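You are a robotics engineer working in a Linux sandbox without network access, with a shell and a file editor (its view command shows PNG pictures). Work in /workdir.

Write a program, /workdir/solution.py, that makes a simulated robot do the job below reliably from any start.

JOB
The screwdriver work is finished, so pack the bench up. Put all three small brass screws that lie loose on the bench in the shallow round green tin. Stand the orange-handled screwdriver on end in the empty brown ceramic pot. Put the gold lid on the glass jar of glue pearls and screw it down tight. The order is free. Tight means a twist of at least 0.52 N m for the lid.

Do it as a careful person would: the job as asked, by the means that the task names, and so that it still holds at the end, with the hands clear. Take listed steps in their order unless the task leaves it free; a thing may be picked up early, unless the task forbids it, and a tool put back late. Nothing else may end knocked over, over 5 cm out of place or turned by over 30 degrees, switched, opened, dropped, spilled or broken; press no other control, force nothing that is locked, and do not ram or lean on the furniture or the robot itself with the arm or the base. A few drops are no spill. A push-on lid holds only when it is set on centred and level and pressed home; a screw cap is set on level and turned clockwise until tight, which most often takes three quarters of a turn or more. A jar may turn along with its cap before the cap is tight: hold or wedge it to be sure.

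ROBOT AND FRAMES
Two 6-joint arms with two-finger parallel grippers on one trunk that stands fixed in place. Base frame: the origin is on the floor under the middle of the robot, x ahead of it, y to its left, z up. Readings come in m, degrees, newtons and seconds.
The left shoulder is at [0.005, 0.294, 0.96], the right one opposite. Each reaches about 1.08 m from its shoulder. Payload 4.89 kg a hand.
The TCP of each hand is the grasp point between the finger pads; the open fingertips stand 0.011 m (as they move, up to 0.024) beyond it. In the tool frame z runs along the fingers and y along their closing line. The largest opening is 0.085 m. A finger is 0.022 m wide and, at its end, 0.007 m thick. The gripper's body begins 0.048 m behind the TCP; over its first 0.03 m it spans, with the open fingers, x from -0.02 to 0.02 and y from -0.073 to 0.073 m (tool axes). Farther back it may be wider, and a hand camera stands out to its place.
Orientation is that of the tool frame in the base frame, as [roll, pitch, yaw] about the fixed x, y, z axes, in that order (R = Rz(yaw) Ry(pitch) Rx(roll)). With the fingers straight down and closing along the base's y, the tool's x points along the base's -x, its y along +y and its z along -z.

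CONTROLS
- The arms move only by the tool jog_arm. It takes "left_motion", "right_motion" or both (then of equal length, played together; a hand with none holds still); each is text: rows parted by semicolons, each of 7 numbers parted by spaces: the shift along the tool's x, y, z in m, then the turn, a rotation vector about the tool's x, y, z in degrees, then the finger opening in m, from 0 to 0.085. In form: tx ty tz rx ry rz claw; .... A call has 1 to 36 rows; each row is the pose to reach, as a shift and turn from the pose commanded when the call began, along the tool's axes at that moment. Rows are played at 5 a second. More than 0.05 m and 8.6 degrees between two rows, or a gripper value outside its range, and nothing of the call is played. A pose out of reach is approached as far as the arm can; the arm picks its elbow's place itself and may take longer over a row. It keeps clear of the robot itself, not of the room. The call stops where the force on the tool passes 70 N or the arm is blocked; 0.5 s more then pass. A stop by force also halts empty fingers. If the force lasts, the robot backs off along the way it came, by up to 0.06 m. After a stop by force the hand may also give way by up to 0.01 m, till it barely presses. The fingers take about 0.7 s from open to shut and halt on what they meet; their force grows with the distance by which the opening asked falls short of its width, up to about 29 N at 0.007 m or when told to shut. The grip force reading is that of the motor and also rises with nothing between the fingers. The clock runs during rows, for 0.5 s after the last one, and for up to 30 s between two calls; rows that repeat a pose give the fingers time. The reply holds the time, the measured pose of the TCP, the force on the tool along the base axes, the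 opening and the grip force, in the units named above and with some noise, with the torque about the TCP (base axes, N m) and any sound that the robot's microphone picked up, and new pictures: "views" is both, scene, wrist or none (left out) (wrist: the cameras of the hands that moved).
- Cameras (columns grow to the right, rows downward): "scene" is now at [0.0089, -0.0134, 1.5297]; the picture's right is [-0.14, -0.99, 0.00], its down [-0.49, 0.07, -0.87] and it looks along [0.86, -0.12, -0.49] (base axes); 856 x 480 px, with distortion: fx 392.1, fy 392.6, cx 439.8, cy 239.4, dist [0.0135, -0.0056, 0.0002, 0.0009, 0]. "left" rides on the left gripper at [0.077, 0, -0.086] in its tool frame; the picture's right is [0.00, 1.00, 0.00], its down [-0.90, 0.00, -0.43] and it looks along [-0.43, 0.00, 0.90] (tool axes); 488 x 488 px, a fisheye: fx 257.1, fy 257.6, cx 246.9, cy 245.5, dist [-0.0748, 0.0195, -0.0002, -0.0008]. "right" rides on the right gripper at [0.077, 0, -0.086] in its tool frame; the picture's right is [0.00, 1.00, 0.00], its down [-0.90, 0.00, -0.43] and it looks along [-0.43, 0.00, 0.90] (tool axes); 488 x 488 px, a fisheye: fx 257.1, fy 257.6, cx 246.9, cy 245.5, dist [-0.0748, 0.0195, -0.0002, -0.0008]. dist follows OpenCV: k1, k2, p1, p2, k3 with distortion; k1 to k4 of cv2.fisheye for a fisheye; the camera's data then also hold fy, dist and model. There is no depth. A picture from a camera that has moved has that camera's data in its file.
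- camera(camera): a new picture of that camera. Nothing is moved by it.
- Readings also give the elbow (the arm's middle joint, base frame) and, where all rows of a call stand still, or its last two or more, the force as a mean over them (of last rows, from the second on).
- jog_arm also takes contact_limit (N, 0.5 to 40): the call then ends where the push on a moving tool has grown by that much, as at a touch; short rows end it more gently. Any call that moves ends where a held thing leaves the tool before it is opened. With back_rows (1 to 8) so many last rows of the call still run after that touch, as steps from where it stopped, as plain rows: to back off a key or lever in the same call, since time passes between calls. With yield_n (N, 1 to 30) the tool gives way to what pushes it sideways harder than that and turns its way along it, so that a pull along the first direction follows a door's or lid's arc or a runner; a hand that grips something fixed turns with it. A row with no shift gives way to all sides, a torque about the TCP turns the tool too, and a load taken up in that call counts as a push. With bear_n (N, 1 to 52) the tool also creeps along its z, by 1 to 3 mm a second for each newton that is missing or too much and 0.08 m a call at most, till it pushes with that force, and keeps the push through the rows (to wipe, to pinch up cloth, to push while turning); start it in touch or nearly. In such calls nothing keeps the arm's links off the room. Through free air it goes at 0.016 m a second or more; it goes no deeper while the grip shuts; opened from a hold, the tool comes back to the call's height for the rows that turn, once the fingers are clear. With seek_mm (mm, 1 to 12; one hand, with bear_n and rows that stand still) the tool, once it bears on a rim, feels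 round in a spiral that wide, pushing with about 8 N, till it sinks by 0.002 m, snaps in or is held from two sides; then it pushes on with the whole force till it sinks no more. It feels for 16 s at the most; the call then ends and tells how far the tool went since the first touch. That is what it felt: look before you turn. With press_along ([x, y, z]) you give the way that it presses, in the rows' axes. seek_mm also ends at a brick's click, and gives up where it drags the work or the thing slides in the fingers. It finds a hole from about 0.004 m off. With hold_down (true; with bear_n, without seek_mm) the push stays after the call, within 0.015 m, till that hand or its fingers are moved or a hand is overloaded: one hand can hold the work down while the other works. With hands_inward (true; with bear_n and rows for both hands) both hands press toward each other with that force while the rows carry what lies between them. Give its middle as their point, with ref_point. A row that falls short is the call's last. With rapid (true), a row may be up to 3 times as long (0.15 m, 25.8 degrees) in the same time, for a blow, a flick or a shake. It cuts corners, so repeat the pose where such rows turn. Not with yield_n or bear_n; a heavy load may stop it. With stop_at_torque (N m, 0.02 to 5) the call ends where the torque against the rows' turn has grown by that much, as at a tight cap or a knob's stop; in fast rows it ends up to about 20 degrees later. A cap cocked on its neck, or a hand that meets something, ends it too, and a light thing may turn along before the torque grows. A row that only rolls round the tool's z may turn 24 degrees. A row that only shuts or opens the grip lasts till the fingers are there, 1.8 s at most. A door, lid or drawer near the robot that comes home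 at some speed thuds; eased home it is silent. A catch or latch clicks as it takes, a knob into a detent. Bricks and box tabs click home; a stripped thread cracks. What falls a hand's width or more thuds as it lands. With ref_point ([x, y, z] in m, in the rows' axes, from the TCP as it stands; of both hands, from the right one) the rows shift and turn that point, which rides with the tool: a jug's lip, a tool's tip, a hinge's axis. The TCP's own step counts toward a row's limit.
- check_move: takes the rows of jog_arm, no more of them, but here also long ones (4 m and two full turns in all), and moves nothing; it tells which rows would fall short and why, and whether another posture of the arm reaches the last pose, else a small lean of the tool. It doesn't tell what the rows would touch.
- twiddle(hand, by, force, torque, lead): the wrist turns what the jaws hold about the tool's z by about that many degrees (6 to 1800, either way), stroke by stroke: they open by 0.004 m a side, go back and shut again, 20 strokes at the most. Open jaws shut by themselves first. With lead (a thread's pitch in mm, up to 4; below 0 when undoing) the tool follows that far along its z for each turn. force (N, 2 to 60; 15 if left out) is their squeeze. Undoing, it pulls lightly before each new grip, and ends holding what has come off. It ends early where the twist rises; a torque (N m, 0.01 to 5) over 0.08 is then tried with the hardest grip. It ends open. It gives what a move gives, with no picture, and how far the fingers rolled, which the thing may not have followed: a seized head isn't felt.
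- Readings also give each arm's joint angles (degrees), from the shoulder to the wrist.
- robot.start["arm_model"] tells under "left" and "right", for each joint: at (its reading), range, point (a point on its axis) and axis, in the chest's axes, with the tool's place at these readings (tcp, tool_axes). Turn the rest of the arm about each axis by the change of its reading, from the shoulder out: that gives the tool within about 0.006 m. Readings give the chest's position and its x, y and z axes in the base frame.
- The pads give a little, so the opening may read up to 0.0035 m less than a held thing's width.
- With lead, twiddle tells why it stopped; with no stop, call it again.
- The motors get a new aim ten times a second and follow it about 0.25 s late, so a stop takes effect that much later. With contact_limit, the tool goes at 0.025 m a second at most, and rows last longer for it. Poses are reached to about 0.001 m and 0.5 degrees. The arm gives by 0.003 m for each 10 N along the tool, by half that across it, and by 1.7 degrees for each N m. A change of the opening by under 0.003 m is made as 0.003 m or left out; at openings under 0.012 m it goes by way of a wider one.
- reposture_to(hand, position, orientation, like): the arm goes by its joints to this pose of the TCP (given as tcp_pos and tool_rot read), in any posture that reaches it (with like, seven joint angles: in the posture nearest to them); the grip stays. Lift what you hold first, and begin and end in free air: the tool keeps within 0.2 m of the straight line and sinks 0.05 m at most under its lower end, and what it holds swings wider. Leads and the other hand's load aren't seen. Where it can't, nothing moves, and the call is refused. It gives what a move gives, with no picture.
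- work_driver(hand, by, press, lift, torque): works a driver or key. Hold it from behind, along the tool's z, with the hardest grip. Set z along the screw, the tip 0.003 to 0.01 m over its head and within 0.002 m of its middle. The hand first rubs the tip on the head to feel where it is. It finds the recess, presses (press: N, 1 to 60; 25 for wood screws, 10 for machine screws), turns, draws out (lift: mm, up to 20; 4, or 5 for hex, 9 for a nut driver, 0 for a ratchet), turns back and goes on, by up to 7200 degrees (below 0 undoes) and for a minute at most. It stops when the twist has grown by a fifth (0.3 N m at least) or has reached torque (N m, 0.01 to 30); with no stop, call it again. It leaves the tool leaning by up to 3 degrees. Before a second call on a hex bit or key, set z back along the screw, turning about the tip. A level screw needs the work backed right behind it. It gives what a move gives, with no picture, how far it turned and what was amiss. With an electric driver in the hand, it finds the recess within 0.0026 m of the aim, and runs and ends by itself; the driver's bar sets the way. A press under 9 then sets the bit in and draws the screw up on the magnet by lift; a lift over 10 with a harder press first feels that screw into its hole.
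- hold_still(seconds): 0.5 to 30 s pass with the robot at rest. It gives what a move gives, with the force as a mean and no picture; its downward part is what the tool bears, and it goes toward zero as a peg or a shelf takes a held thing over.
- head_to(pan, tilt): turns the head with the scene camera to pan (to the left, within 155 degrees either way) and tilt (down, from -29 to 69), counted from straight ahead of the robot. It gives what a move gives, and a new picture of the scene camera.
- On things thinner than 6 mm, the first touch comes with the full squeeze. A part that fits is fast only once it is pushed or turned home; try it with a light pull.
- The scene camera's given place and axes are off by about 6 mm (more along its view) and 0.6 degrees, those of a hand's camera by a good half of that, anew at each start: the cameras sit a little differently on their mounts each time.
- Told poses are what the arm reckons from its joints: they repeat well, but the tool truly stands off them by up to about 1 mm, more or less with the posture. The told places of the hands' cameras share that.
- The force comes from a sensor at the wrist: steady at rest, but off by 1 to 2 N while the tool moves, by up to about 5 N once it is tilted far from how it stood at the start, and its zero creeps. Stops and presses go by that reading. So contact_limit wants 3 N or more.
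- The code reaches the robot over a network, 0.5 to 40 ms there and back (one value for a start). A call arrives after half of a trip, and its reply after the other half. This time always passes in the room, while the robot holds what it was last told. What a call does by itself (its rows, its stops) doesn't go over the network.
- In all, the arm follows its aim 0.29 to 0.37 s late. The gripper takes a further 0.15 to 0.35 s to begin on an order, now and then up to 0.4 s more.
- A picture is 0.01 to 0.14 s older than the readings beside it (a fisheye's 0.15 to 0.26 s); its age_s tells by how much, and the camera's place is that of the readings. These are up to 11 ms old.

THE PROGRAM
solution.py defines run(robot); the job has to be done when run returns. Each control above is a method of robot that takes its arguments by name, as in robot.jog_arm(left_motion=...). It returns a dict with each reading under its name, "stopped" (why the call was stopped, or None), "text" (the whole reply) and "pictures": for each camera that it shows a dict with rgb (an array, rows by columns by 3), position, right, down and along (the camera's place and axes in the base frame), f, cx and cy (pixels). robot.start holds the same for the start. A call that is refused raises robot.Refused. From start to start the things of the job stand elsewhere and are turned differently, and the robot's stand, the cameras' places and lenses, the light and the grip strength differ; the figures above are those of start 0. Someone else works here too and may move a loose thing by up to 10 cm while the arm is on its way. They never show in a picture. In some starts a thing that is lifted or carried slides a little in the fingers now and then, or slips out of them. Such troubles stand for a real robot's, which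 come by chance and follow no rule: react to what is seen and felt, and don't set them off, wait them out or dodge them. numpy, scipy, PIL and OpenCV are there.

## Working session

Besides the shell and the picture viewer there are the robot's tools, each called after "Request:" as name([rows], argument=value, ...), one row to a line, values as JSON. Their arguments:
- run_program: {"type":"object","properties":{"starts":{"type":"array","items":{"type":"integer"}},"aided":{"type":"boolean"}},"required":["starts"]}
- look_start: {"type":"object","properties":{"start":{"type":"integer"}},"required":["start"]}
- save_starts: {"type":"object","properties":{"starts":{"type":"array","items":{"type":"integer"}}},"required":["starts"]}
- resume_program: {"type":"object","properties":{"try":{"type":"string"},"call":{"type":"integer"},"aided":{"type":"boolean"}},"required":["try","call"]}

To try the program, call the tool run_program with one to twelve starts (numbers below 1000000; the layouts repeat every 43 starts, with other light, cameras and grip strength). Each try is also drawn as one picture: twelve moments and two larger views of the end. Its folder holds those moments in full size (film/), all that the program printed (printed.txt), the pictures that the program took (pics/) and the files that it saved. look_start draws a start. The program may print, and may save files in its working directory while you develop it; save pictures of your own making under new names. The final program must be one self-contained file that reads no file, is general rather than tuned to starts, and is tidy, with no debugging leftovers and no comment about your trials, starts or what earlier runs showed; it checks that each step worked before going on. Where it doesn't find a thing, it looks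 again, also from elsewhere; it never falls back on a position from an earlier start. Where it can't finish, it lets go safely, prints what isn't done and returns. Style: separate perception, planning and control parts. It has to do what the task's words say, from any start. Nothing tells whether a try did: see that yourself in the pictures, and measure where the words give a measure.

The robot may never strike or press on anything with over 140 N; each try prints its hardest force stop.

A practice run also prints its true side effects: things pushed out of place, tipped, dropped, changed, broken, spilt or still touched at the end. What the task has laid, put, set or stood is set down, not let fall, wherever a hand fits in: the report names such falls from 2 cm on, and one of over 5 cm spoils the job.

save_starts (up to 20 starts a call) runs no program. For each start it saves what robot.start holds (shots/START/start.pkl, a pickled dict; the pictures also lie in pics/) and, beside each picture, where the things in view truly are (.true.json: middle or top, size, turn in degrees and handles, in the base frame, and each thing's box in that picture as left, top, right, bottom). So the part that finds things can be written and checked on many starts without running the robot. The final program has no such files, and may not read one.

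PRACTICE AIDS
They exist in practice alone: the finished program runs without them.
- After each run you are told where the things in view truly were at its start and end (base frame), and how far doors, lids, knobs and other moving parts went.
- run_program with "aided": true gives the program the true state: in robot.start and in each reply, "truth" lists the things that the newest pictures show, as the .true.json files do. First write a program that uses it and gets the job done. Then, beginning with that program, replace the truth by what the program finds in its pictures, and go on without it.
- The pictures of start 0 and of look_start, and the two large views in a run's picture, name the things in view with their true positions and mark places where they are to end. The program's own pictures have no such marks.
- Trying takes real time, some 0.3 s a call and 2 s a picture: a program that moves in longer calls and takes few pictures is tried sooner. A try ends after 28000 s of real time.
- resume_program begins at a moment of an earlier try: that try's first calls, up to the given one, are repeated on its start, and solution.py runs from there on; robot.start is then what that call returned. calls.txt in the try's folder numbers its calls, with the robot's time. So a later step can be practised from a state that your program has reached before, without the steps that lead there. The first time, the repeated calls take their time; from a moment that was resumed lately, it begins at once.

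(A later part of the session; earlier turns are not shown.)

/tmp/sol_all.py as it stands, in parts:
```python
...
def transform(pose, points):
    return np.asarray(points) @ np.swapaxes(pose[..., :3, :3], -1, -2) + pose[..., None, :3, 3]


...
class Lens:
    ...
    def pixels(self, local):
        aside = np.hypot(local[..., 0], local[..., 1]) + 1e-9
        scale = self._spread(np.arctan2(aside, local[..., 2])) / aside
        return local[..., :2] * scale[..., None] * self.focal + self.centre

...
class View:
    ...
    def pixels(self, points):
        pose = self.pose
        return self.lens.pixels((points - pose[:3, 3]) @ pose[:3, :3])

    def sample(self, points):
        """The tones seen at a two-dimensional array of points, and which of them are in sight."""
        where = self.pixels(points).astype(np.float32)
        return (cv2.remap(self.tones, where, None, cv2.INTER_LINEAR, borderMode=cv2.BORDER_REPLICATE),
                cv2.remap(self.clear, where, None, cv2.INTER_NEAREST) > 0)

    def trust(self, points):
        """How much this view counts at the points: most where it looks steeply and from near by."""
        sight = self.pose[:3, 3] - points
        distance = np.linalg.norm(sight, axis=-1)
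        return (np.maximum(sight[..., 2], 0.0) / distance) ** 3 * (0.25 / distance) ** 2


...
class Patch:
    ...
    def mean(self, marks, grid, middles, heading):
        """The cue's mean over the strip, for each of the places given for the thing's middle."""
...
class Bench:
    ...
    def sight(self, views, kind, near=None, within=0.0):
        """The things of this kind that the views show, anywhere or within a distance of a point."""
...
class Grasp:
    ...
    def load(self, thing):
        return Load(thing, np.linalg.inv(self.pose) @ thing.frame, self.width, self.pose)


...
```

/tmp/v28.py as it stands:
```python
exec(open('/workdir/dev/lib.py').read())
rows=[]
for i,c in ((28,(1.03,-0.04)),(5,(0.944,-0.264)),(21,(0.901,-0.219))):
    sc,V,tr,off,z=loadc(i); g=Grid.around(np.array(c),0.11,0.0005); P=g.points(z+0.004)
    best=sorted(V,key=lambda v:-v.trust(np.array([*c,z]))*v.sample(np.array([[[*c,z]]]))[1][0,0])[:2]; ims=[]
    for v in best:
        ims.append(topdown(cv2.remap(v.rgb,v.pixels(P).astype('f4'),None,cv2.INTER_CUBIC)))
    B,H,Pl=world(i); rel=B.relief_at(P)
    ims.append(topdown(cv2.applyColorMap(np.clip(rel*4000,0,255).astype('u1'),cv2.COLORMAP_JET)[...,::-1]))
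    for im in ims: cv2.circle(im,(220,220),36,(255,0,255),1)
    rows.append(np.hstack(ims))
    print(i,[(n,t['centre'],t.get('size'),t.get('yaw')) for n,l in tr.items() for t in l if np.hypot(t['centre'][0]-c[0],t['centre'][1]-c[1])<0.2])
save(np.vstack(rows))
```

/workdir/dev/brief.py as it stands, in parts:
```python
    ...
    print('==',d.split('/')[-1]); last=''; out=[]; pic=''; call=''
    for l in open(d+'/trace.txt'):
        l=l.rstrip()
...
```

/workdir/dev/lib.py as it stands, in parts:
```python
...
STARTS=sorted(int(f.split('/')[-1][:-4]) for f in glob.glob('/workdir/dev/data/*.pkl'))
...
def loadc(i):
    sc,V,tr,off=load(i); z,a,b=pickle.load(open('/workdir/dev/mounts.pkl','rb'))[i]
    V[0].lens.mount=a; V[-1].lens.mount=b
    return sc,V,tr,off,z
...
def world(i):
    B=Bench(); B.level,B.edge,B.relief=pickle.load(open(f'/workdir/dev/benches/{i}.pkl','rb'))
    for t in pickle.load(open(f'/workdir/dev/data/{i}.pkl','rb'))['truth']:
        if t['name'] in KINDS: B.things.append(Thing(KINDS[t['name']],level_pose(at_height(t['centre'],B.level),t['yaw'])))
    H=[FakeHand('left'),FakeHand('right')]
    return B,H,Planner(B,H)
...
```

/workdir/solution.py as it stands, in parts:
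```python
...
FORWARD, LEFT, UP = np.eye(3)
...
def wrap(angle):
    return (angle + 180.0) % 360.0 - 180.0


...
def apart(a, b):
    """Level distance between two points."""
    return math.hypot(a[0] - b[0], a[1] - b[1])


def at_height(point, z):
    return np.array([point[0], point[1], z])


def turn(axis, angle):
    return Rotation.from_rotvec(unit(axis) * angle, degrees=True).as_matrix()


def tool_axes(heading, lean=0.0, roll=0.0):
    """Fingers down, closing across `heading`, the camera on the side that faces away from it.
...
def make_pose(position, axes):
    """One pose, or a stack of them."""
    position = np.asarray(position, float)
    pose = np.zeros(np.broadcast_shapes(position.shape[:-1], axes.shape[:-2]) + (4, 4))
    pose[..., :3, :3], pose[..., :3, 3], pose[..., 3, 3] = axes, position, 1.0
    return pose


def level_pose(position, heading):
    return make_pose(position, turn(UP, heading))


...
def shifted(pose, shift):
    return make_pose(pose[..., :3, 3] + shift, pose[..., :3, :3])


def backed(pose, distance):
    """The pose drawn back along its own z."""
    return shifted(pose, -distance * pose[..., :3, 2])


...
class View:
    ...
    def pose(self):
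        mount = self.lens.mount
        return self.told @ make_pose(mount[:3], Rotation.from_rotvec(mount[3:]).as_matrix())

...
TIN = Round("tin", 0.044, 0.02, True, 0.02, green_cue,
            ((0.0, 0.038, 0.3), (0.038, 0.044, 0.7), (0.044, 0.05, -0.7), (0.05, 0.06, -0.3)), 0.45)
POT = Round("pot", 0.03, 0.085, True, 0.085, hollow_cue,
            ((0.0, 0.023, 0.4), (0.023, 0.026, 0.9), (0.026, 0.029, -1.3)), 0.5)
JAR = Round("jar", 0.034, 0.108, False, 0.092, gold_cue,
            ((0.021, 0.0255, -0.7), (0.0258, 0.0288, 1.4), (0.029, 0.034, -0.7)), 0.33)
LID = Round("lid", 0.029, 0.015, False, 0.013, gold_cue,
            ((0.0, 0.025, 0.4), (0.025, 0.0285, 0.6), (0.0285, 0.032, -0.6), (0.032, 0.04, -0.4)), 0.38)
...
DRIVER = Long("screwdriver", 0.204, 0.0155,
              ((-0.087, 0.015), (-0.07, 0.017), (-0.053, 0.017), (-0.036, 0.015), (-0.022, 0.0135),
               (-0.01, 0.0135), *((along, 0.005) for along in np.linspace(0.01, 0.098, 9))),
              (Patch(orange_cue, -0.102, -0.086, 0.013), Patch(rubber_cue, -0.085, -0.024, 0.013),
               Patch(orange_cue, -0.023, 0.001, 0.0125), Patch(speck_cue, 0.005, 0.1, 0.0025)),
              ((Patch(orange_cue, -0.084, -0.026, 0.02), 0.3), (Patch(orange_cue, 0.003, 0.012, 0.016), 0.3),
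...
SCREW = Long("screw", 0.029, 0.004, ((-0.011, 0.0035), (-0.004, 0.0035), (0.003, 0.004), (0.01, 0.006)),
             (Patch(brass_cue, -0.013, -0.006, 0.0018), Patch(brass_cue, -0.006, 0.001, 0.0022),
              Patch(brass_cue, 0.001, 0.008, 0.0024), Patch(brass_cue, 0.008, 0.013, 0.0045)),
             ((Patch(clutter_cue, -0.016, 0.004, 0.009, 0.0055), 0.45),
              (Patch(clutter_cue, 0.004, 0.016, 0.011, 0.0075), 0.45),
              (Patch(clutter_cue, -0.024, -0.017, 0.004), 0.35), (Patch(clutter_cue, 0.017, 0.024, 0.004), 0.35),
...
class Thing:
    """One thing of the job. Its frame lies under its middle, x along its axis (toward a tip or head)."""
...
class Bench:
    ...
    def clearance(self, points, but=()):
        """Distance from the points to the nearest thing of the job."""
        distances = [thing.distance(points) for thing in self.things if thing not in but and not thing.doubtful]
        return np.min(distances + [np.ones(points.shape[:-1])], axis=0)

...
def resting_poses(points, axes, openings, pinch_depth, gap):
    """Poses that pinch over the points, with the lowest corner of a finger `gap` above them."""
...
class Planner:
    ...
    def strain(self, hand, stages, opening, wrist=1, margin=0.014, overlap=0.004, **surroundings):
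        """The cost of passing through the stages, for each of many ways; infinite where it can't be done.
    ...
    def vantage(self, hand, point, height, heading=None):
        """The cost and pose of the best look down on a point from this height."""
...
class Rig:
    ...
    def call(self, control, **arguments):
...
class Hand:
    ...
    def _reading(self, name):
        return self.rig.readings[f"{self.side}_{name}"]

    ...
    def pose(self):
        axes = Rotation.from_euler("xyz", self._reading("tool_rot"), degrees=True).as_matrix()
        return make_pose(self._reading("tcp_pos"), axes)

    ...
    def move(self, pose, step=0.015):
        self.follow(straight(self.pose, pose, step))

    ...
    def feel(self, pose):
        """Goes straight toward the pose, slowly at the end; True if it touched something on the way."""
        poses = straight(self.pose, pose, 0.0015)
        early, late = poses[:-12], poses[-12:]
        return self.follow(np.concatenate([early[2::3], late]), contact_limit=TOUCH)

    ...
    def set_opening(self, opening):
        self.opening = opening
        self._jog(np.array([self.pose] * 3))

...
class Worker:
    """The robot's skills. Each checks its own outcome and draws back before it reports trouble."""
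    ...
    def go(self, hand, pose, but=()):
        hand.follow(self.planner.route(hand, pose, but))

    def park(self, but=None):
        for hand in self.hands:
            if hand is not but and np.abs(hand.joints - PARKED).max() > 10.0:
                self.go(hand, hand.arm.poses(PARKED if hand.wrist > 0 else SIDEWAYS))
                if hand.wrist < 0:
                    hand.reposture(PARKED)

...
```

```bash
cd /workdir && cat dev/e6.py; cat build.sh; OMP_NUM_THREADS=1 python3 /tmp/v28.py | cut -c1-900
```

```text
def run(robot):
    import pickle
    w=Worker(robot); rng=np.random.default_rng(int(abs(robot.start['left_tcp_pos'][0])*1e4)); w.park(); h=w.hands[1]; w.bench.level=0.935
    def screws():
        r=w.hands[1].rig.call('camera',camera='right')
        return [Thing(SCREW,level_pose(at_height(t['centre'],0.935),t['yaw'])) for t in r['truth'] if 'capstan' in t['name']],r['truth']
    w.go(h,w.planner.vantage(h,np.array([0.75,-0.25,0]),0.27)[1]); S,tr=screws()
    w.bench.things=[Thing(k,level_pose(at_height(t['centre'],0.935),t['yaw'])) for t in tr for n,k in {'green tin':TIN,'brush jar':POT,'jar of glue pearls':JAR,'lid':LID,'cross screwdriver':DRIVER}.items() if t['name']==n]
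    spot=max((np.array([x,y,0.935]) for x in (0.72,0.75,0.78) for y in np.arange(-0.35,-0.1,0.02)),key=lambda p:min(w.bench.clearance(p[None]+0.01*UP)[0],0.12)-0.05*abs(p[0]-0.75))
    out=[]; s=min(S,key=lambda t:apart(t.place,spot)); first=True
    for trial in range(400):
        if len(out)>=70: break
        lean=rng.choice([0,8,-8,16,-16,24,-24,-40,32]); roll=rng.choice([0,0,5,-5,10,-10]); skew=rng.choice([0,0,10,-20,32,-32,42,-42]); along=rng.choice([0.004,0.009]); half=rng.choice([0,180])
        if first: lean=roll=skew=0
        op=float(np.round((0.027+0.0145*abs(np.sin(np.radians(skew))))/0.004)*0.004)
        noise=np.append(rng.normal(0,0.0012,2),0)
        T=resting_poses((s.place+noise+along*s.frame[:3,0])[None],tool_axes(np.array([s.heading+skew+half]),lean,roll),np.array([op]),0.003,0.0)[0]
        if w.planner.strain(h,[T[None],backed(T,0.06)[None]],op)[0]>2.5: continue
        first=False
        try:
            h.opening=op; w.go(h,backed(T,0.04)); h.feel(backed(T,-0.004))
            sink=(op-0.008)/2*abs(T[2,1])
            if sink>0.0005: h.move(shifted(h.pose,-sink*UP))
            z0=h.pose[2,3]; h.set_opening(0.0); w1=h.width; dz=h.pose[2,3]-z0; low=h.pose.copy()
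            st=h.rig.call('jog_arm',right_motion='0 0 -0.008 0 0 0 0;0 0 -0.016 0 0 0 0;0 0 -0.024 0 0 0 0')['stopped']; w2=h.width
            if w2>0.003:
                R=turn(UP,rng.uniform(-25,25)); D=make_pose(spot+R@(low[:3,3]-s.place),R@low[:3,:3])
                if w.planner.strain(h,[D[None],backed(D,0.06)[None]],op)[0]>2.5: D=low
                w.go(h,shifted(D,0.015*UP)); h.feel(shifted(D,-0.004*UP))
            h.set_opening(0.024); h.move(backed(h.pose,0.06)); 
        except Trouble as e: print('trouble',e); w1=w2=dz=-1; h.set_opening(0.03); h.move(backed(h.pose,0.06))
        old=s; S,_=screws()
        if not S: w.go(h,w.planner.vantage(h,spot,0.27)[1]); S,_=screws()
        s=min(S,key=lambda t:apart(t.place,spot))
        out.append((int(lean),int(roll),int(skew),float(along),int(half),w1,w2,round(dz*1e3,1),round(apart(s.place,old.place)*1e3),(old.frame[:3,:3].T@noise*1e3).round(1)[:2].tolist()))
    pickle.dump(out,open('out.pkl','wb')); print(len(out),sum(o[6]>0.003 for o in out))
#!/bin/bash
cd /workdir; cat src/*.py > solution.py
if [ "$1" = dev ]; then cat dev/trace.py >> solution.py; fi
python3 -m pyflakes solution.py 2>/dev/null; python3 -c "import ast;ast.parse(open('/workdir/solution.py').read())"; wc -l solution.py
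28 [('spare capstan', [1.03, -0.04, 0.94], [0.029, 0.01, 0.011], 71.0), ('glue pot switch', [1.014, 0.133, 0.982], None, None), ('loose bare key', [0.905, 0.027, 0.973], [0.45, 0.023, 0.037], -90.0), ('loose bare key', [0.938, 0.027, 0.973], [0.45, 0.023, 0.037], -90.0), ('loose bare key', [0.971, 0.027, 0.973], [0.45, 0.023, 0.037], -90.0), ('key cradle', [0.938, 0.015, 0.951], [0.4, 0.106, 0.032], -90.0), ('key lead', [1.027, -0.188, 0.944], [0.013, 0.013, 0.01], -90.0), ('key lead', [1.032, -0.212, 0.944], [0.013, 0.013, 0.01], -90.0), ('key lead', [1.045, -0.171, 0.944], [0.013, 0.013, 0.01], -90.0), ('tin of key leads', [1.05, -0.195, 0.945], [0.088, 0.088, 0.02], -90.0)]
5 [('spare capstan', [0.753, -0.266, 0.94], [0.029, 0.01, 0.011], 177.0), ('spare capstan', [0.944, -0.264, 0.94], [0.029, 0.01, 0.011], 74.0), ('white keytop', [1.0, -0.455, 0.956], [0.023, 0.157, 0.022], -90.0), ('white keytop', [1.0, -0.42, 0.956], [0.023, 0.157, 0.022], -90.0), ('white keytop', [1.0, -0.385, 0.956], [0.023, 0.157, 0.022], -90.0), ('white keytop', [1.0, -0.35, 0.956], [0.023, 0.157, 0.022], -90.0), ('key lead', [1.032, -0.262, 0.944], [0.013, 0.013, 0.01], -90.0), ('key lead', [1.055, -0.27, 0.944], [0.013, 0.013, 0.01], -90.0), ('key lead', [1.027, -0.237, 0.944], [0.013, 0.013, 0.01], -90.0), ('key lead', [1.045, -0.221, 0.944], [0.013, 0.013, 0.01], -90.0), ('tin of key leads', [1.05, -0.245, 0.945], [0.088, 0.088, 0.02], -90.0)]
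21 [('green tin', [0.808, -0.366, 0.945], [0.088, 0.088, 0.02], 152.0), ('spare capstan', [0.786, -0.196, 0.94], [0.029, 0.01, 0.011], 80.0), ('spare capstan', [0.901, -0.219, 0.94], [0.029, 0.01, 0.011], 3.0), ('brush jar', [0.828, -0.115, 0.977], [0.06, 0.06, 0.085], -140.0), ('white keytop', [1.0, -0.37, 0.956], [0.023, 0.157, 0.022], -90.0), ('white keytop', [1.0, -0.335, 0.956], [0.023, 0.157, 0.022], -90.0), ('white keytop', [1.0, -0.3, 0.956], [0.023, 0.157, 0.022], -90.0), ('key lead', [1.027, -0.188, 0.944], [0.013, 0.013, 0.01], -90.0), ('key lead', [1.032, -0.212, 0.944], [0.013, 0.013, 0.01], -90.0), ('key lead', [1.045, -0.171, 0.944], [0.013, 0.013, 0.01], -90.0), ('tin of key leads', [1.05, -0.195, 0.945], [0.088, 0.088, 0.02], -90.0)]
```

View /workdir/dev/v.png

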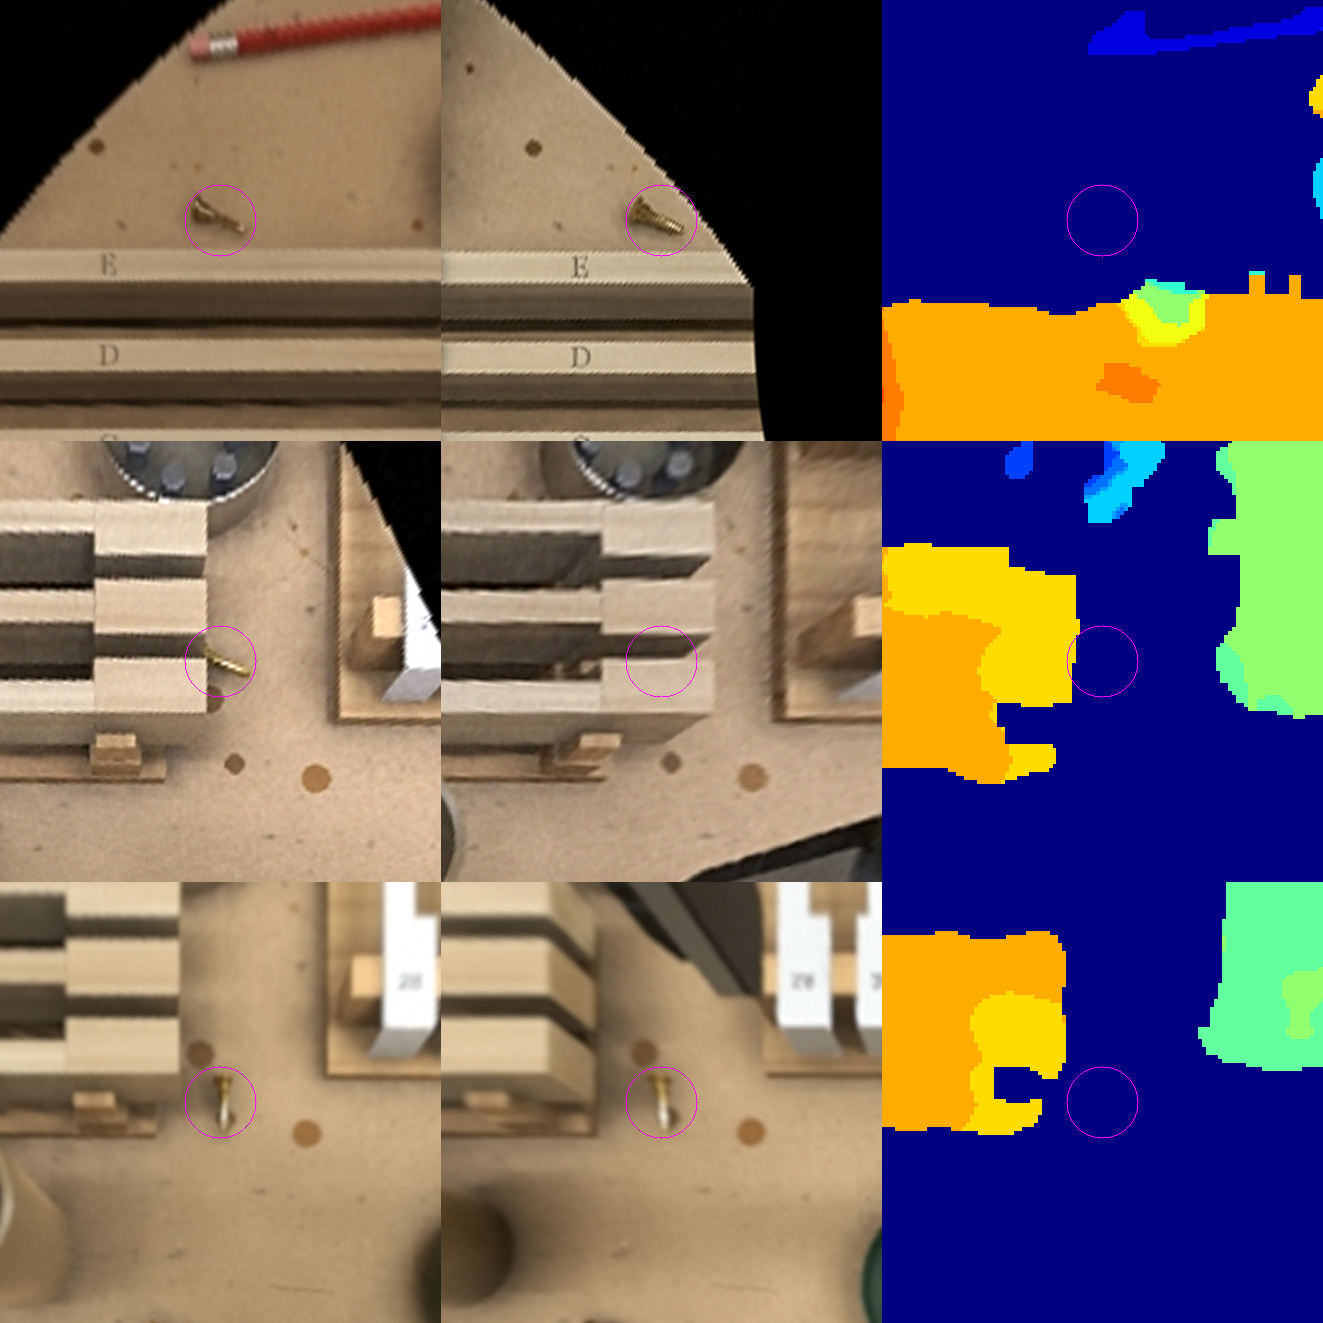

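```bash
cd /workdir && cat > dev/e8.py <<'E'

def run(robot):
    import pickle
    w=Worker(robot); rng=np.random.default_rng(int(abs(robot.start['left_tcp_pos'][0])*1e4)+7); w.park(); h=w.hands[1]; w.bench.level=0.935
    def screws():
        r=w.hands[1].rig.call('camera',camera='right')
        return [Thing(SCREW,level_pose(at_height(t['centre'],0.935),t['yaw'])) for t in r['truth'] if 'capstan' in t['name'] and abs(t['centre'][2]-0.94)<0.004 and t['centre'][0]<0.86],r['truth']
    w.go(h,w.planner.vantage(h,np.array([0.75,-0.25,0]),0.27)[1]); S,tr=screws()
    w.bench.things=[Thing(k,level_pose(at_height(t['centre'],0.935),t['yaw'])) for t in tr for n,k in {'green tin':TIN,'brush jar':POT,'jar of glue pearls':JAR,'lid':LID,'cross screwdriver':DRIVER}.items() if t['name']==n]
    spot=max((np.array([x,y,0.935]) for x in (0.72,0.75,0.78) for y in np.arange(-0.35,-0.1,0.02)),key=lambda p:min(w.bench.clearance(p[None]+0.01*UP)[0],0.12)-0.05*abs(p[0]-0.75))
    out=[]; s=min(S,key=lambda t:apart(t.place,spot)); first=True; misses=0
    for trial in range(3000):
        if len(out)>=110: break
        if len(out)%2:
            lean=rng.choice([0,0,8,-8,16,-16,24,-24]); roll=rng.choice([0,0,5,-5]); skew=rng.choice([0,0,10,-20,32,-32]); along=rng.choice([-0.012,-0.008,-0.004,0.0,0.014,0.018]); op=0.02 if abs(skew)<15 else 0.028
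        else:
            lean=rng.choice([-36,-36,-40,0,-16]); roll=0; skew=rng.choice([52,62,75,90])*rng.choice([-1,1]); along=rng.choice([0.0,0.004,0.009]) if abs(skew)<70 else 0.0; op=0.04+2*abs(along*np.sin(np.radians(skew)))
        half=rng.choice([0,180]); misses+=1
        if first or misses>40: lean=roll=skew=0; along=0.009; op=0.028
        noise=np.append(rng.normal(0,0.0012,2),0)
        T=resting_poses((s.place+noise+along*s.frame[:3,0])[None],tool_axes(np.array([s.heading+skew+half]),lean,roll),np.array([op]),0.003,0.0)[0]
        if w.planner.strain(h,[T[None],backed(T,0.06)[None]],op)[0]>2.5: continue
        first=False; misses=0; steps=[]
        try:
            h.opening=op; w.go(h,backed(T,0.04)); h.feel(backed(T,-0.004))
            sink=(op-0.008)/2*abs(T[2,1])
            if sink>0.0005: h.move(shifted(h.pose,-sink*UP))
            z0=h.pose[2,3]
            for o in ([0.031,0.025,0.019,0.013,0.0] if abs(skew)>45 else [0.0]):
                h.set_opening(o); steps.append((round(h.width*1e3,1),round(h._reading('grip_force'))))
                if h.width>o+0.0012: break
            w1=h.width; dz=h.pose[2,3]-z0; low=h.pose.copy(); o=h.opening
            st=h.rig.call('jog_arm',right_motion=';'.join(f'0 0 {-0.008*k} 0 0 0 {o}' for k in (1,2,3)))['stopped']; w2=h.width
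            held=w2>max(0.003,o+0.0008) and not st
            if held:
                R=turn(UP,rng.uniform(-25,25)); D=make_pose(spot+R@(low[:3,3]-s.place),R@low[:3,:3])
                if w.planner.strain(h,[D[None],backed(D,0.06)[None]],op)[0]>2.5: D=low
                w.go(h,shifted(D,0.015*UP)); h.feel(shifted(D,-0.004*UP)); held=h.width>max(0.003,o+0.0008)
            h.set_opening(max(0.024,w2+0.012)); h.move(backed(h.pose,0.06)); 
        except Trouble as e: print('trouble',e); w1=w2=dz=-1; held=False; h.set_opening(0.04); h.move(backed(h.pose,0.06))
        old=s; S,_=screws()
        if not S: w.go(h,w.planner.vantage(h,spot,0.27)[1]); S,_=screws()
        if not S: break
        s=min(S,key=lambda t:apart(t.place,spot if held else old.place))
        out.append((int(lean),int(roll),int(skew),float(along),int(half),bool(held),w1,w2,round(dz*1e3,1),round(apart(s.place,old.place)*1e3),round(wrap(s.heading-old.heading)),steps,(old.frame[:3,:3].T@noise*1e3).round(1)[:2].tolist()))
        pickle.dump(out,open('out.pkl','wb'))
    print(len(out),sum(o[5] for o in out))
E
cat src/*.py dev/e8.py > solution.py
```

```text
(no output)
```

Request:
run_program(starts=[1,25], aided=true)

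```text
start 1: the program ran to its end; ended at 2594 s after 1169 calls; force stops 0; side effects: none; picture: runs/023_start1/film.png
truly, at the start (base frame, m): spare capstan middle [0.835, -0.272, 0.94], turned -132.0 degrees; green tin middle [0.685, -0.308, 0.945], turned 87.0 degrees; spare capstan middle [0.8, -0.399, 0.94], turned -2.0 degrees; spare capstan middle [0.838, 0.038, 0.94], turned -18.0 degrees; cross screwdriver middle [0.713, 0.07, 0.95], turned -71.0 degrees; brush jar middle [0.823, -0.142, 0.977], turned -25.0 degrees; jar of glue pearls middle [0.828, 0.153, 0.989], turned 88.0 degrees
truly, at the end (base frame, m): spare capstan middle [0.719, -0.19, 0.937], turned 92.0 degrees; green tin middle [0.685, -0.308, 0.945], turned 87.0 degrees; spare capstan middle [0.8, -0.399, 0.94], turned -2.0 degrees; spare capstan middle [0.838, 0.038, 0.94], turned -18.0 degrees; cross screwdriver middle [0.713, 0.07, 0.95], turned -71.0 degrees; brush jar middle [0.823, -0.142, 0.977], turned -25.0 degrees; jar of glue pearls middle [0.828, 0.153, 0.989], turned 88.0 degrees; loose bare key middle [0.905, 0.027, 0.973], turned -90.0 degrees; loose bare key middle [0.938, 0.027, 0.973], turned -90.0 degrees; key cradle middle [0.938, 0.015, 0.951], turned -90.0 degrees; white keytop middle [1.0, -0.3, 0.956], turned -90.0 degrees; loose bare key middle [0.971, 0.027, 0.973], turned -90.0 degrees; white keytop middle [1.0, -0.335, 0.956], turned -90.0 degrees; key lead middle [1.032, -0.212, 0.944], turned -90.0 degrees; key lead middle [1.045, -0.171, 0.944], turned -90.0 degrees; tin of key leads middle [1.05, -0.195, 0.945], turned -90.0 degrees
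trouble the right arm was stopped: stopped in row 2 (right hand): the held thing left the tool; the commanded pose is now the measured one
trouble the right arm was stopped: stopped in row 2 (right hand): the held thing left the tool; the commanded pose is now the measured one
trouble the right arm was stopped: stopped in row 2 (right hand): the held thing left the tool; the commanded pose is now the measured one
110 80

start 25: the program ran to its end; ended at 2478 s after 1126 calls; force stops 0; side effects: none; picture: runs/023_start25/film.png
truly, at the start (base frame, m): spare capstan middle [0.651, -0.148, 0.94], turned 78.0 degrees; green tin middle [0.802, -0.201, 0.945], turned 142.0 degrees; spare capstan middle [0.773, 0.036, 0.94], turned -170.0 degrees; spare capstan middle [0.649, -0.317, 0.94], turned -138.0 degrees; cross screwdriver middle [0.675, 0.041, 0.95], turned -68.0 degrees; brush jar middle [0.818, 0.124, 0.977], turned 161.0 degrees; jar of glue pearls middle [0.846, 0.337, 0.989], turned 73.0 degrees
truly, at the end (base frame, m): spare capstan middle [0.651, -0.148, 0.94], turned 78.0 degrees; green tin middle [0.802, -0.201, 0.945], turned 142.0 degrees; spare capstan middle [0.773, 0.036, 0.94], turned -170.0 degrees; spare capstan middle [0.718, -0.356, 0.94], turned -15.0 degrees; cross screwdriver middle [0.675, 0.041, 0.95], turned -68.0 degrees; brush jar middle [0.818, 0.124, 0.977], turned 161.0 degrees; jar of glue pearls middle [0.846, 0.337, 0.989], turned 73.0 degrees; white keytop middle [1.0, -0.335, 0.956], turned -90.0 degrees; white keytop middle [1.0, -0.37, 0.956], turned -90.0 degrees; white keytop middle [1.0, -0.3, 0.956], turned -90.0 degrees; white keytop middle [1.0, -0.405, 0.956], turned -90.0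 degrees; white keytop middle [1.0, -0.44, 0.956], turned -90.0 degrees; white keytop middle [1.0, -0.475, 0.956], turned -90.0 degrees; keytop rack middle [0.997, -0.44, 0.95], turned -90.0 degrees; white keytop middle [1.0, -0.51, 0.956], turned -90.0 degrees; white keytop middle [1.0, -0.545, 0.956], turned -90.0 degrees
trouble the right arm was stopped: stopped in row 2 (right hand): the held thing left the tool; the commanded pose is now the measured one
trouble the right arm was stopped: stopped in row 2 (right hand): the held thing left the tool; the commanded pose is now the measured one
trouble the right arm was stopped: stopped in row 3 (right hand): the held thing left the tool; the commanded pose is now the measured one
trouble the right arm was stopped: stopped in row 3 (right hand): the held thing left the tool; the commanded pose is now the measured one
trouble the right arm was stopped: stopped in row 2 (right hand): the held thing left the tool; the commanded pose is now the measured one
trouble the right arm was stopped: stopped in row 1 (right hand): the held thing left the tool; the commanded pose is now the measured one
trouble the right arm was stopped: stopped in row 3 (right hand): the held thing left the tool; the commanded pose is now the measured one
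trouble the right arm was stopped: stopped in row 2 (right hand): the held thing left the tool; the commanded pose is now the measured one
trouble the right arm was stopped: stopped in row 3 (right hand): the held thing left the tool; the commanded pose is now the measured one
trouble the right arm was stopped: stopped in row 2 (right hand): the held thing left the tool; the commanded pose is now the measured one
trouble the right arm was stopped: stopped in row 2 (right hand): the held thing left the tool; the commanded pose is now the measured one
110 78
```

```bash
cd /workdir && cat > /tmp/a8.py <<'E'
import pickle,glob,collections
O=sum([pickle.load(open(f,'rb')) for f in glob.glob('/workdir/runs/023_*/out.pkl')],[])
def tab(rows,key):
    d=collections.defaultdict(list)
    for o in rows: d[key(o)].append(o)
    print('  '.join(f"{k}: {sum(o[5] for o in v)}/{len(v)}" for k,v in sorted(d.items())))
A=[o for o in O if abs(o[2])<45]; B=[o for o in O if abs(o[2])>45]
tab(A,lambda o:o[3]); tab(A,lambda o:abs(o[0])); tab(A,lambda o:abs(o[1])); tab(A,lambda o:abs(o[2]))
print([ (o[:5],o[8]) for o in A if not o[5]])
tab(B,lambda o:(abs(o[0])>30,abs(o[2]))); tab([o for o in B if abs(o[2])<70],lambda o:(abs(o[0])>30,o[3]))
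for o in sorted(B,key=lambda o:(abs(o[0])>30,abs(o[2]),o[3])):
    if abs(o[0])>30: print(o[0],o[2],o[3],o[4],'HELD' if o[5] else '-',o[7],o[9],o[10],o[11][-2:])
E
python3 /tmp/a8.py
```

```text
-0.012: 5/9  -0.008: 14/21  -0.004: 16/18  0.0: 19/22  0.009: 2/2  0.014: 21/24  0.018: 11/16
0: 21/21  8: 28/36  16: 19/26  24: 20/29
0: 52/63  5: 36/49
0: 31/37  10: 14/17  20: 9/15  32: 34/43
[((-24, -5, -20, -0.004, 180), np.float64(2.5)), ((-16, 0, -20, 0.018, 180), np.float64(0.2)), ((16, 5, -32, 0.018, 180), np.float64(3.6)), ((-16, -5, 32, 0.0, 0), np.float64(-1.1)), ((8, 0, 10, -0.008, 0), np.float64(2.6)), ((-24, 0, 0, -0.012, 0), np.float64(0.0)), ((8, 0, 32, -0.008, 0), np.float64(2.6)), ((24, 0, 32, 0.014, 0), np.float64(0.2)), ((8, 5, 0, -0.012, 180), np.float64(2.6)), ((-24, 0, 0, 0.0, 0), np.float64(2.3)), ((-8, 0, -20, -0.008, 180), np.float64(2.6)), ((-8, -5, 0, -0.012, 180), np.float64(0.9)), ((24, 5, -32, 0.014, 0), np.float64(-1.0)), ((8, 0, 0, -0.012, 0), np.float64(2.2)), ((8, 0, -20, -0.008, 0), np.float64(2.7)), ((24, 5, 10, 0.014, 0), np.float64(0.0)), ((24, 5, -20, -0.008, 0), np.float64(2.1)), ((8, -5, -20, -0.004, 0), np.float64(-0.4)), ((16, 0, 32, 0.018, 0), np.float64(0.2)), ((-16, 5, 32, 0.018, 0), np.float64(4.0)), ((24, -5, 0, 0.018, 0), np.float64(0.0)), ((16, 5, -32, -0.008, 0), np.float64(1.9)), ((24, -5, -32, 0.0, 180), np.float64(3.5)), ((16, 0, 10, -0.008, 0), np.float64(3.0))]
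(False, 52): 14/16  (False, 62): 10/13  (False, 75): 2/9  (False, 90): 2/8  (True, 52): 15/20  (True, 62): 8/14  (True, 75): 9/13  (True, 90): 10/15
(False, 0.0): 9/10  (False, 0.004): 5/6  (False, 0.009): 10/13  (True, 0.0): 13/14  (True, 0.004): 3/5  (True, 0.009): 7/15
-36 -52 0.0 180 HELD 0.01 20 -11 [(12.8, 0), (10.0, 27)]
-36 52 0.0 180 HELD 0.004 3 49 [(12.8, 0), (4.0, 3)]
-36 -52 0.0 180 HELD 0.0104 2 -35 [(12.8, 0), (10.4, 26)]
-36 -52 0.0 0 HELD 0.004 3 -30 [(13.2, 0), (4.0, 23)]
-40 52 0.0 180 HELD 0.0104 8 28 [(12.8, 0), (10.4, 27)]
-40 -52 0.0 0 HELD 0.004 4 -73 [(12.4, 0), (4.0, 23)]
-36 -52 0.0 180 - 0.0 4 -47 [(12.4, 0), (6.4, 8)]
-40 -52 0.0 0 HELD 0.0039 5 -21 [(12.3, 0), (3.9, 9)]
-36 52 0.0 180 HELD 0.0045 1 65 [(12.3, 0), (4.8, 8)]
-40 -52 0.004 0 HELD 0.0101 7 -17 [(11.5, 0), (10.1, 33)]
-40 52 0.004 180 HELD 0.0109 2 7 [(12.3, 1), (10.9, 37)]
-36 52 0.009 0 - 0.0 8 -27 [(13.2, 0), (4.8, 7)]
-36 52 0.009 180 HELD 0.0108 1 18 [(13.2, 0), (10.8, 27)]
-36 52 0.009 180 HELD 0.0096 2 7 [(12.4, 0), (9.6, 26)]
-40 52 0.009 180 - -1 3 4 [(25.6, 0), (16.4, 2)]
-40 -52 0.009 0 - 0.0 12 128 [(13.2, 0), (9.6, 26)]
-40 52 0.009 0 - 0.0 44 111 [(9.6, 2), (9.2, 25)]
-36 -52 0.009 180 HELD 0.0108 3 1 [(13.2, 0), (10.8, 27)]
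-36 52 0.009 0 HELD 0.0109 5 24 [(12.3, 3), (10.9, 37)]
-36 52 0.009 180 HELD 0.0087 3 -2 [(12.3, 1), (8.7, 37)]
-36 62 0.0 180 HELD 0.01 8 38 [(12.0, 0), (10.0, 27)]
-36 62 0.0 0 HELD 0.0039 1 54 [(12.0, 1), (4.8, 11)]
-40 62 0.0 180 HELD 0.0039 2 82 [(11.5, 2), (3.9, 33)]
-40 62 0.0 180 HELD 0.0104 44 60 [(12.3, 0), (10.4, 36)]
-36 -62 0.0 180 HELD 0.0109 9 -24 [(12.0, 1), (10.9, 37)]
-36 -62 0.004 0 - -1 5 -26 [(24.1, 0), (18.8, 1)]
-36 62 0.004 180 - 0.0 21 9 [(12.3, 0), (0.0, 30)]
-40 -62 0.004 180 HELD 0.0109 27 -39 [(12.3, 0), (10.9, 37)]
-36 62 0.009 180 - 0.0 10 -25 [(12.4, 0), (0.0, 22)]
-36 -62 0.009 0 HELD 0.0108 8 -37 [(12.8, 7), (10.8, 27)]
-36 -62 0.009 180 - 0.0 7 31 [(12.3, 1), (0.0, 28)]
-36 62 0.009 0 - 0.012 6 25 [(19.3, 1), (14.8, 3)]
-36 -62 0.009 180 - 0.0 15 32 [(12.3, 2), (0.0, 27)]
-40 62 0.009 0 HELD 0.0104 24 0 [(13.2, 4), (10.4, 37)]
-40 75 0.0 180 - -1 5 -6 [(31.2, 1)]
-36 75 0.0 0 - 0.0 13 -23 [(12.4, 0), (0.0, 22)]
-36 -75 0.0 180 HELD 0.0108 15 -37 [(12.4, 0), (10.8, 27)]
-36 -75 0.0 180 HELD 0.01 14 -54 [(12.8, 0), (10.0, 27)]
-36 -75 0.0 180 HELD 0.0108 11 -35 [(12.8, 0), (10.8, 26)]
-36 75 0.0 180 HELD 0.0288 3 13 [(30.8, 0), (28.8, 15)]
-36 75 0.0 0 - -1 10 35 [(31.2, 0), (26.0, 2)]
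-36 75 0.0 180 HELD 0.0104 11 34 [(12.3, 1), (10.4, 32)]
-36 -75 0.0 0 HELD 0.0283 35 -4 [(30.8, 0), (28.3, 13)]
-36 -75 0.0 180 HELD 0.0104 11 -42 [(11.5, 1), (10.4, 37)]
-36 75 0.0 0 - 0.0 12 -7 [(12.3, 0), (0.0, 29)]
-40 75 0.0 180 HELD 0.0109 17 42 [(12.0, 0), (10.9, 36)]
-40 -75 0.0 180 HELD 0.0109 7 -39 [(11.2, 0), (10.9, 37)]
-36 -90 0.0 180 HELD 0.0092 13 0 [(12.8, 0), (9.2, 17)]
-40 -90 0.0 180 HELD 0.0088 16 3 [(12.8, 0), (8.8, 11)]
-36 -90 0.0 180 HELD 0.0104 16 -51 [(12.4, 0), (10.4, 27)]
-40 90 0.0 0 - -1 15 -45 [(30.8, 0)]
-36 90 0.0 180 - 0.0 17 4 [(12.8, 0), (0.0, 17)]
-36 -90 0.0 180 - -1 10 0 [(31.2, 0), (25.2, 3)]
-36 -90 0.0 0 - 0.0 12 -1 [(12.0, 0), (0.0, 22)]
-36 -90 0.0 0 - -1 11 -29 [(23.2, 5), (17.6, 4)]
-36 90 0.0 180 HELD 0.0283 4 -20 [(30.8, 0), (28.3, 10)]
-36 -90 0.0 0 HELD 0.0092 13 32 [(12.0, 1), (9.2, 20)]
-40 -90 0.0 180 HELD 0.0288 1 -1 [(30.8, 0), (28.8, 11)]
-40 -90 0.0 180 HELD 0.0092 12 18 [(12.0, 0), (9.2, 20)]
-40 -90 0.0 180 HELD 0.0031 16 -3 [(11.5, 1), (3.1, 32)]
-36 -90 0.0 180 HELD 0.0087 7 -10 [(11.5, 1), (8.7, 25)]
-36 90 0.0 180 HELD 0.0087 12 6 [(11.5, 0), (8.7, 36)]
```

```bash
cd /workdir && grep -H "^  -> screw (" runs/0*/trace.txt | sed 's/.*runs\///; s/\/trace.txt//' | awk '{for(i=1;i<=NF;i++) if($i=="fit") print $(i+1), $1, $(i+3), $(i+4)}' | sort | head -24 | tr '\n' ';'; echo; grep -H "^  -> screw (" runs/0*/trace.txt | wc -l; cat /tmp/t.py | head -30; ls dev/data dev/benches | tr '\n' ' '
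```

```text
0.46 022_start28: (95 -456);0.52 022_start28: (161 316);0.60 015_start5: (2 1);0.62 014_start1: (1 -1);0.73 015_start5: (-1 -1);0.73 022_start5: (-1 -1);0.74 015_start12: (-3 -1);0.75 022_start12: (-3 -1);0.78 015_start4: (-3 3);0.79 014_start1: (3 1);0.84 022_start9: (1 2);0.85 015_start2: (-1 -2);0.88 015_start0: (0 2);0.88 022_start3: (-1 -1);0.89 015_start0: (0 2);0.89 015_start12: (-2 -0);0.90 015_start2: (-1 3);0.90 022_start28: (2 -0);0.90 022_start5: (-1 -0);0.91 014_start1: (1 -1);0.91 015_start3: (-1 -2);0.92 015_start3: (1 1);0.92 015_start4: (-2 2);0.92 015_start4: (0 0);
48
exec(open('/workdir/dev/lib.py').read())
import os; os.makedirs('/workdir/dev/benches',exist_ok=True)
N={'tin':'green tin','pot':'brush jar','jar':'jar of glue pearls','lid':'lid','screwdriver':'cross screwdriver','screw':'spare capstan'}
for i in [i for i in STARTS if i+100 not in STARTS][int(sys.argv[1])::2]:
    sc,V,tr,off,z=loadc(i); B=Bench(); B.level=z; t=time.time(); out=[]
    def rep(f):
        e=min(apart(t['centre'],f.place) for t in tr[N[f.kind.name]])
        return '%.2f'%f.fit+('' if e<0.003 else '[%.0f]'%(e*1e3) if e<0.01 else 'X')
    for k in (TIN,POT,JAR,LID,DRIVER):
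        f=B.sight(V,k); B.things+=f[:1]; out.append(k.name[:3]+' '+' '.join(map(rep,f)))
    B.map_clutter(V); f=B.sight(V,SCREW); B.things+=f
    print(i,' '.join(out),'|',' '.join(map(rep,f)),'edge %.3f'%(B.edge-off[0]),'%.0fs'%(time.time()-t))
    pickle.dump((B.level,B.edge,B.relief),open(f'/workdir/dev/benches/{i%100}.pkl','wb'))
dev/benches: 0.pkl 1.pkl 10.pkl 11.pkl 12.pkl 14.pkl 15.pkl 16.pkl 17.pkl 18.pkl 2.pkl 20.pkl 21.pkl 22.pkl 23.pkl 25.pkl 27.pkl 28.pkl 29.pkl 3.pkl 4.pkl 5.pkl 7.pkl 8.pkl  dev/data: 0.pkl 1.pkl 10.pkl 100.pkl 101.pkl 102.pkl 104.pkl 105.pkl 11.pkl 115.pkl 12.pkl 121.pkl 123.pkl 128.pkl 129.pkl 14.pkl 15.pkl 16.pkl 17.pkl 18.pkl 2.pkl 20.pkl 21.pkl 22.pkl 23.pkl 25.pkl 27.pkl 28.pkl 29.pkl 3.pkl 4.pkl 5.pkl 7.pkl 8.pkl 
```

```bash
cd /workdir && cat > /tmp/f1.py <<'E'
exec(open('/workdir/dev/lib.py').read())
rows=[]
for i in [i for i in STARTS if i+100 not in STARTS][int(sys.argv[1])::2]:
    sc,V,tr,off,z=loadc(i); B,H,P=world(i%100); B.things=[t for t in B.things if t.kind is not SCREW]
    for f in B.sight(V,SCREW)[:7]:
        e=min(apart(t['centre'],f.place) for t in tr['spare capstan'])
        a,b=np.mgrid[-0.02:0.0201:0.0005,-0.01:0.0101:0.0005]
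        pts=transform(f.frame,np.stack([a,b,0*a+0.004],-1).reshape(-1,3)).reshape(*a.shape,3)
        S=[(float(v.trust(f.place)*v.sample(pts)[1].all()),v.sample(pts)[0],cv2.remap(v.rgb,v.pixels(pts).astype('f4'),None,cv2.INTER_CUBIC)) for v in V]
        S.sort(key=lambda s:-s[0])
        rows.append((i,e<0.01,f.fit,f.place,S[:3]))
pickle.dump(rows,open(f'/tmp/f1_{sys.argv[1]}.pkl','wb'))
E
(OMP_NUM_THREADS=1 timeout 550 python3 /tmp/f1.py 0 & OMP_NUM_THREADS=1 timeout 550 python3 /tmp/f1.py 1; wait); cat > /tmp/f2.py <<'E'
import pickle,numpy as np,cv2
R=pickle.load(open('/tmp/f1_0.pkl','rb'))+pickle.load(open('/tmp/f1_1.pkl','rb'))
a,b=np.mgrid[-0.02:0.0201:0.0005,-0.01:0.0101:0.0005]
core=(np.abs(a)<0.013)&(np.abs(b)<0.0025)
T=sorted([r for r in R if r[1]],key=lambda r:r[2])[:18]; F=sorted([r for r in R if not r[1]],key=lambda r:-r[2])[:36]
def feat(r):
    w=np.array([s[0] for s in r[4]])+1e-6
    m=np.average([s[1][core].mean(0) for s in r[4]],0,w); return m
ims=[]
for r in T+F:
    im=cv2.resize(r[4][0][2],None,fx=2,fy=2)[...,::-1].copy(); im=np.pad(im,((0,50),(0,2),(0,0))); m=feat(r)
    cv2.putText(im,'%d %.2f'%(r[0]%100,r[2]),(2,175),0,0.42,(0,255,0) if r[1] else (0,0,255),1)
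    cv2.putText(im,'y%.2f'%(m[2]),(2,190),0,0.42,(255,255,255),1); cv2.putText(im,'r%.2f'%(m[1]),(2,205),0,0.42,(255,255,255),1); ims.append(im)
cv2.imwrite('/workdir/dev/v.png',np.vstack([np.hstack(ims[i:i+18]) for i in range(0,54,18)]))
for name,G in (('true',[r for r in R if r[1]]),('false',[r for r in R if not r[1]])):
    M=np.array([feat(r) for r in G]); print(name,len(G))
    for k,n in ((M[:,0],'light'),(M[:,1],'red'),(M[:,2],'yellow'),(M[:,2]-M[:,1],'y-r'),(M[:,2]-2*M[:,1],'y-2r')): print('  ',n,np.percentile(k,[0,3,10,50,90,97,100]).round(2))
E
python3 /tmp/f2.py
```

```text
true 70
   light [-0.6  -0.52 -0.45 -0.31 -0.18 -0.13 -0.04]
   red [-0.02  0.    0.    0.03  0.07  0.08  0.1 ]
   yellow [0.04 0.06 0.1  0.16 0.27 0.3  0.33]
   y-r [0.06 0.07 0.09 0.13 0.21 0.22 0.24]
   y-2r [0.05 0.06 0.07 0.1  0.14 0.16 0.17]
false 97
   light [-1.39 -0.99 -0.68 -0.31 -0.12 -0.01  0.06]
   red [-0.35 -0.22 -0.05  0.05  0.11  0.33  0.45]
   yellow [-0.11 -0.06  0.01  0.08  0.16  0.21  0.34]
   y-r [-0.32 -0.24 -0.04  0.03  0.15  0.29  0.36]
   y-2r [-0.76 -0.58 -0.1  -0.01  0.16  0.45  0.71]
```

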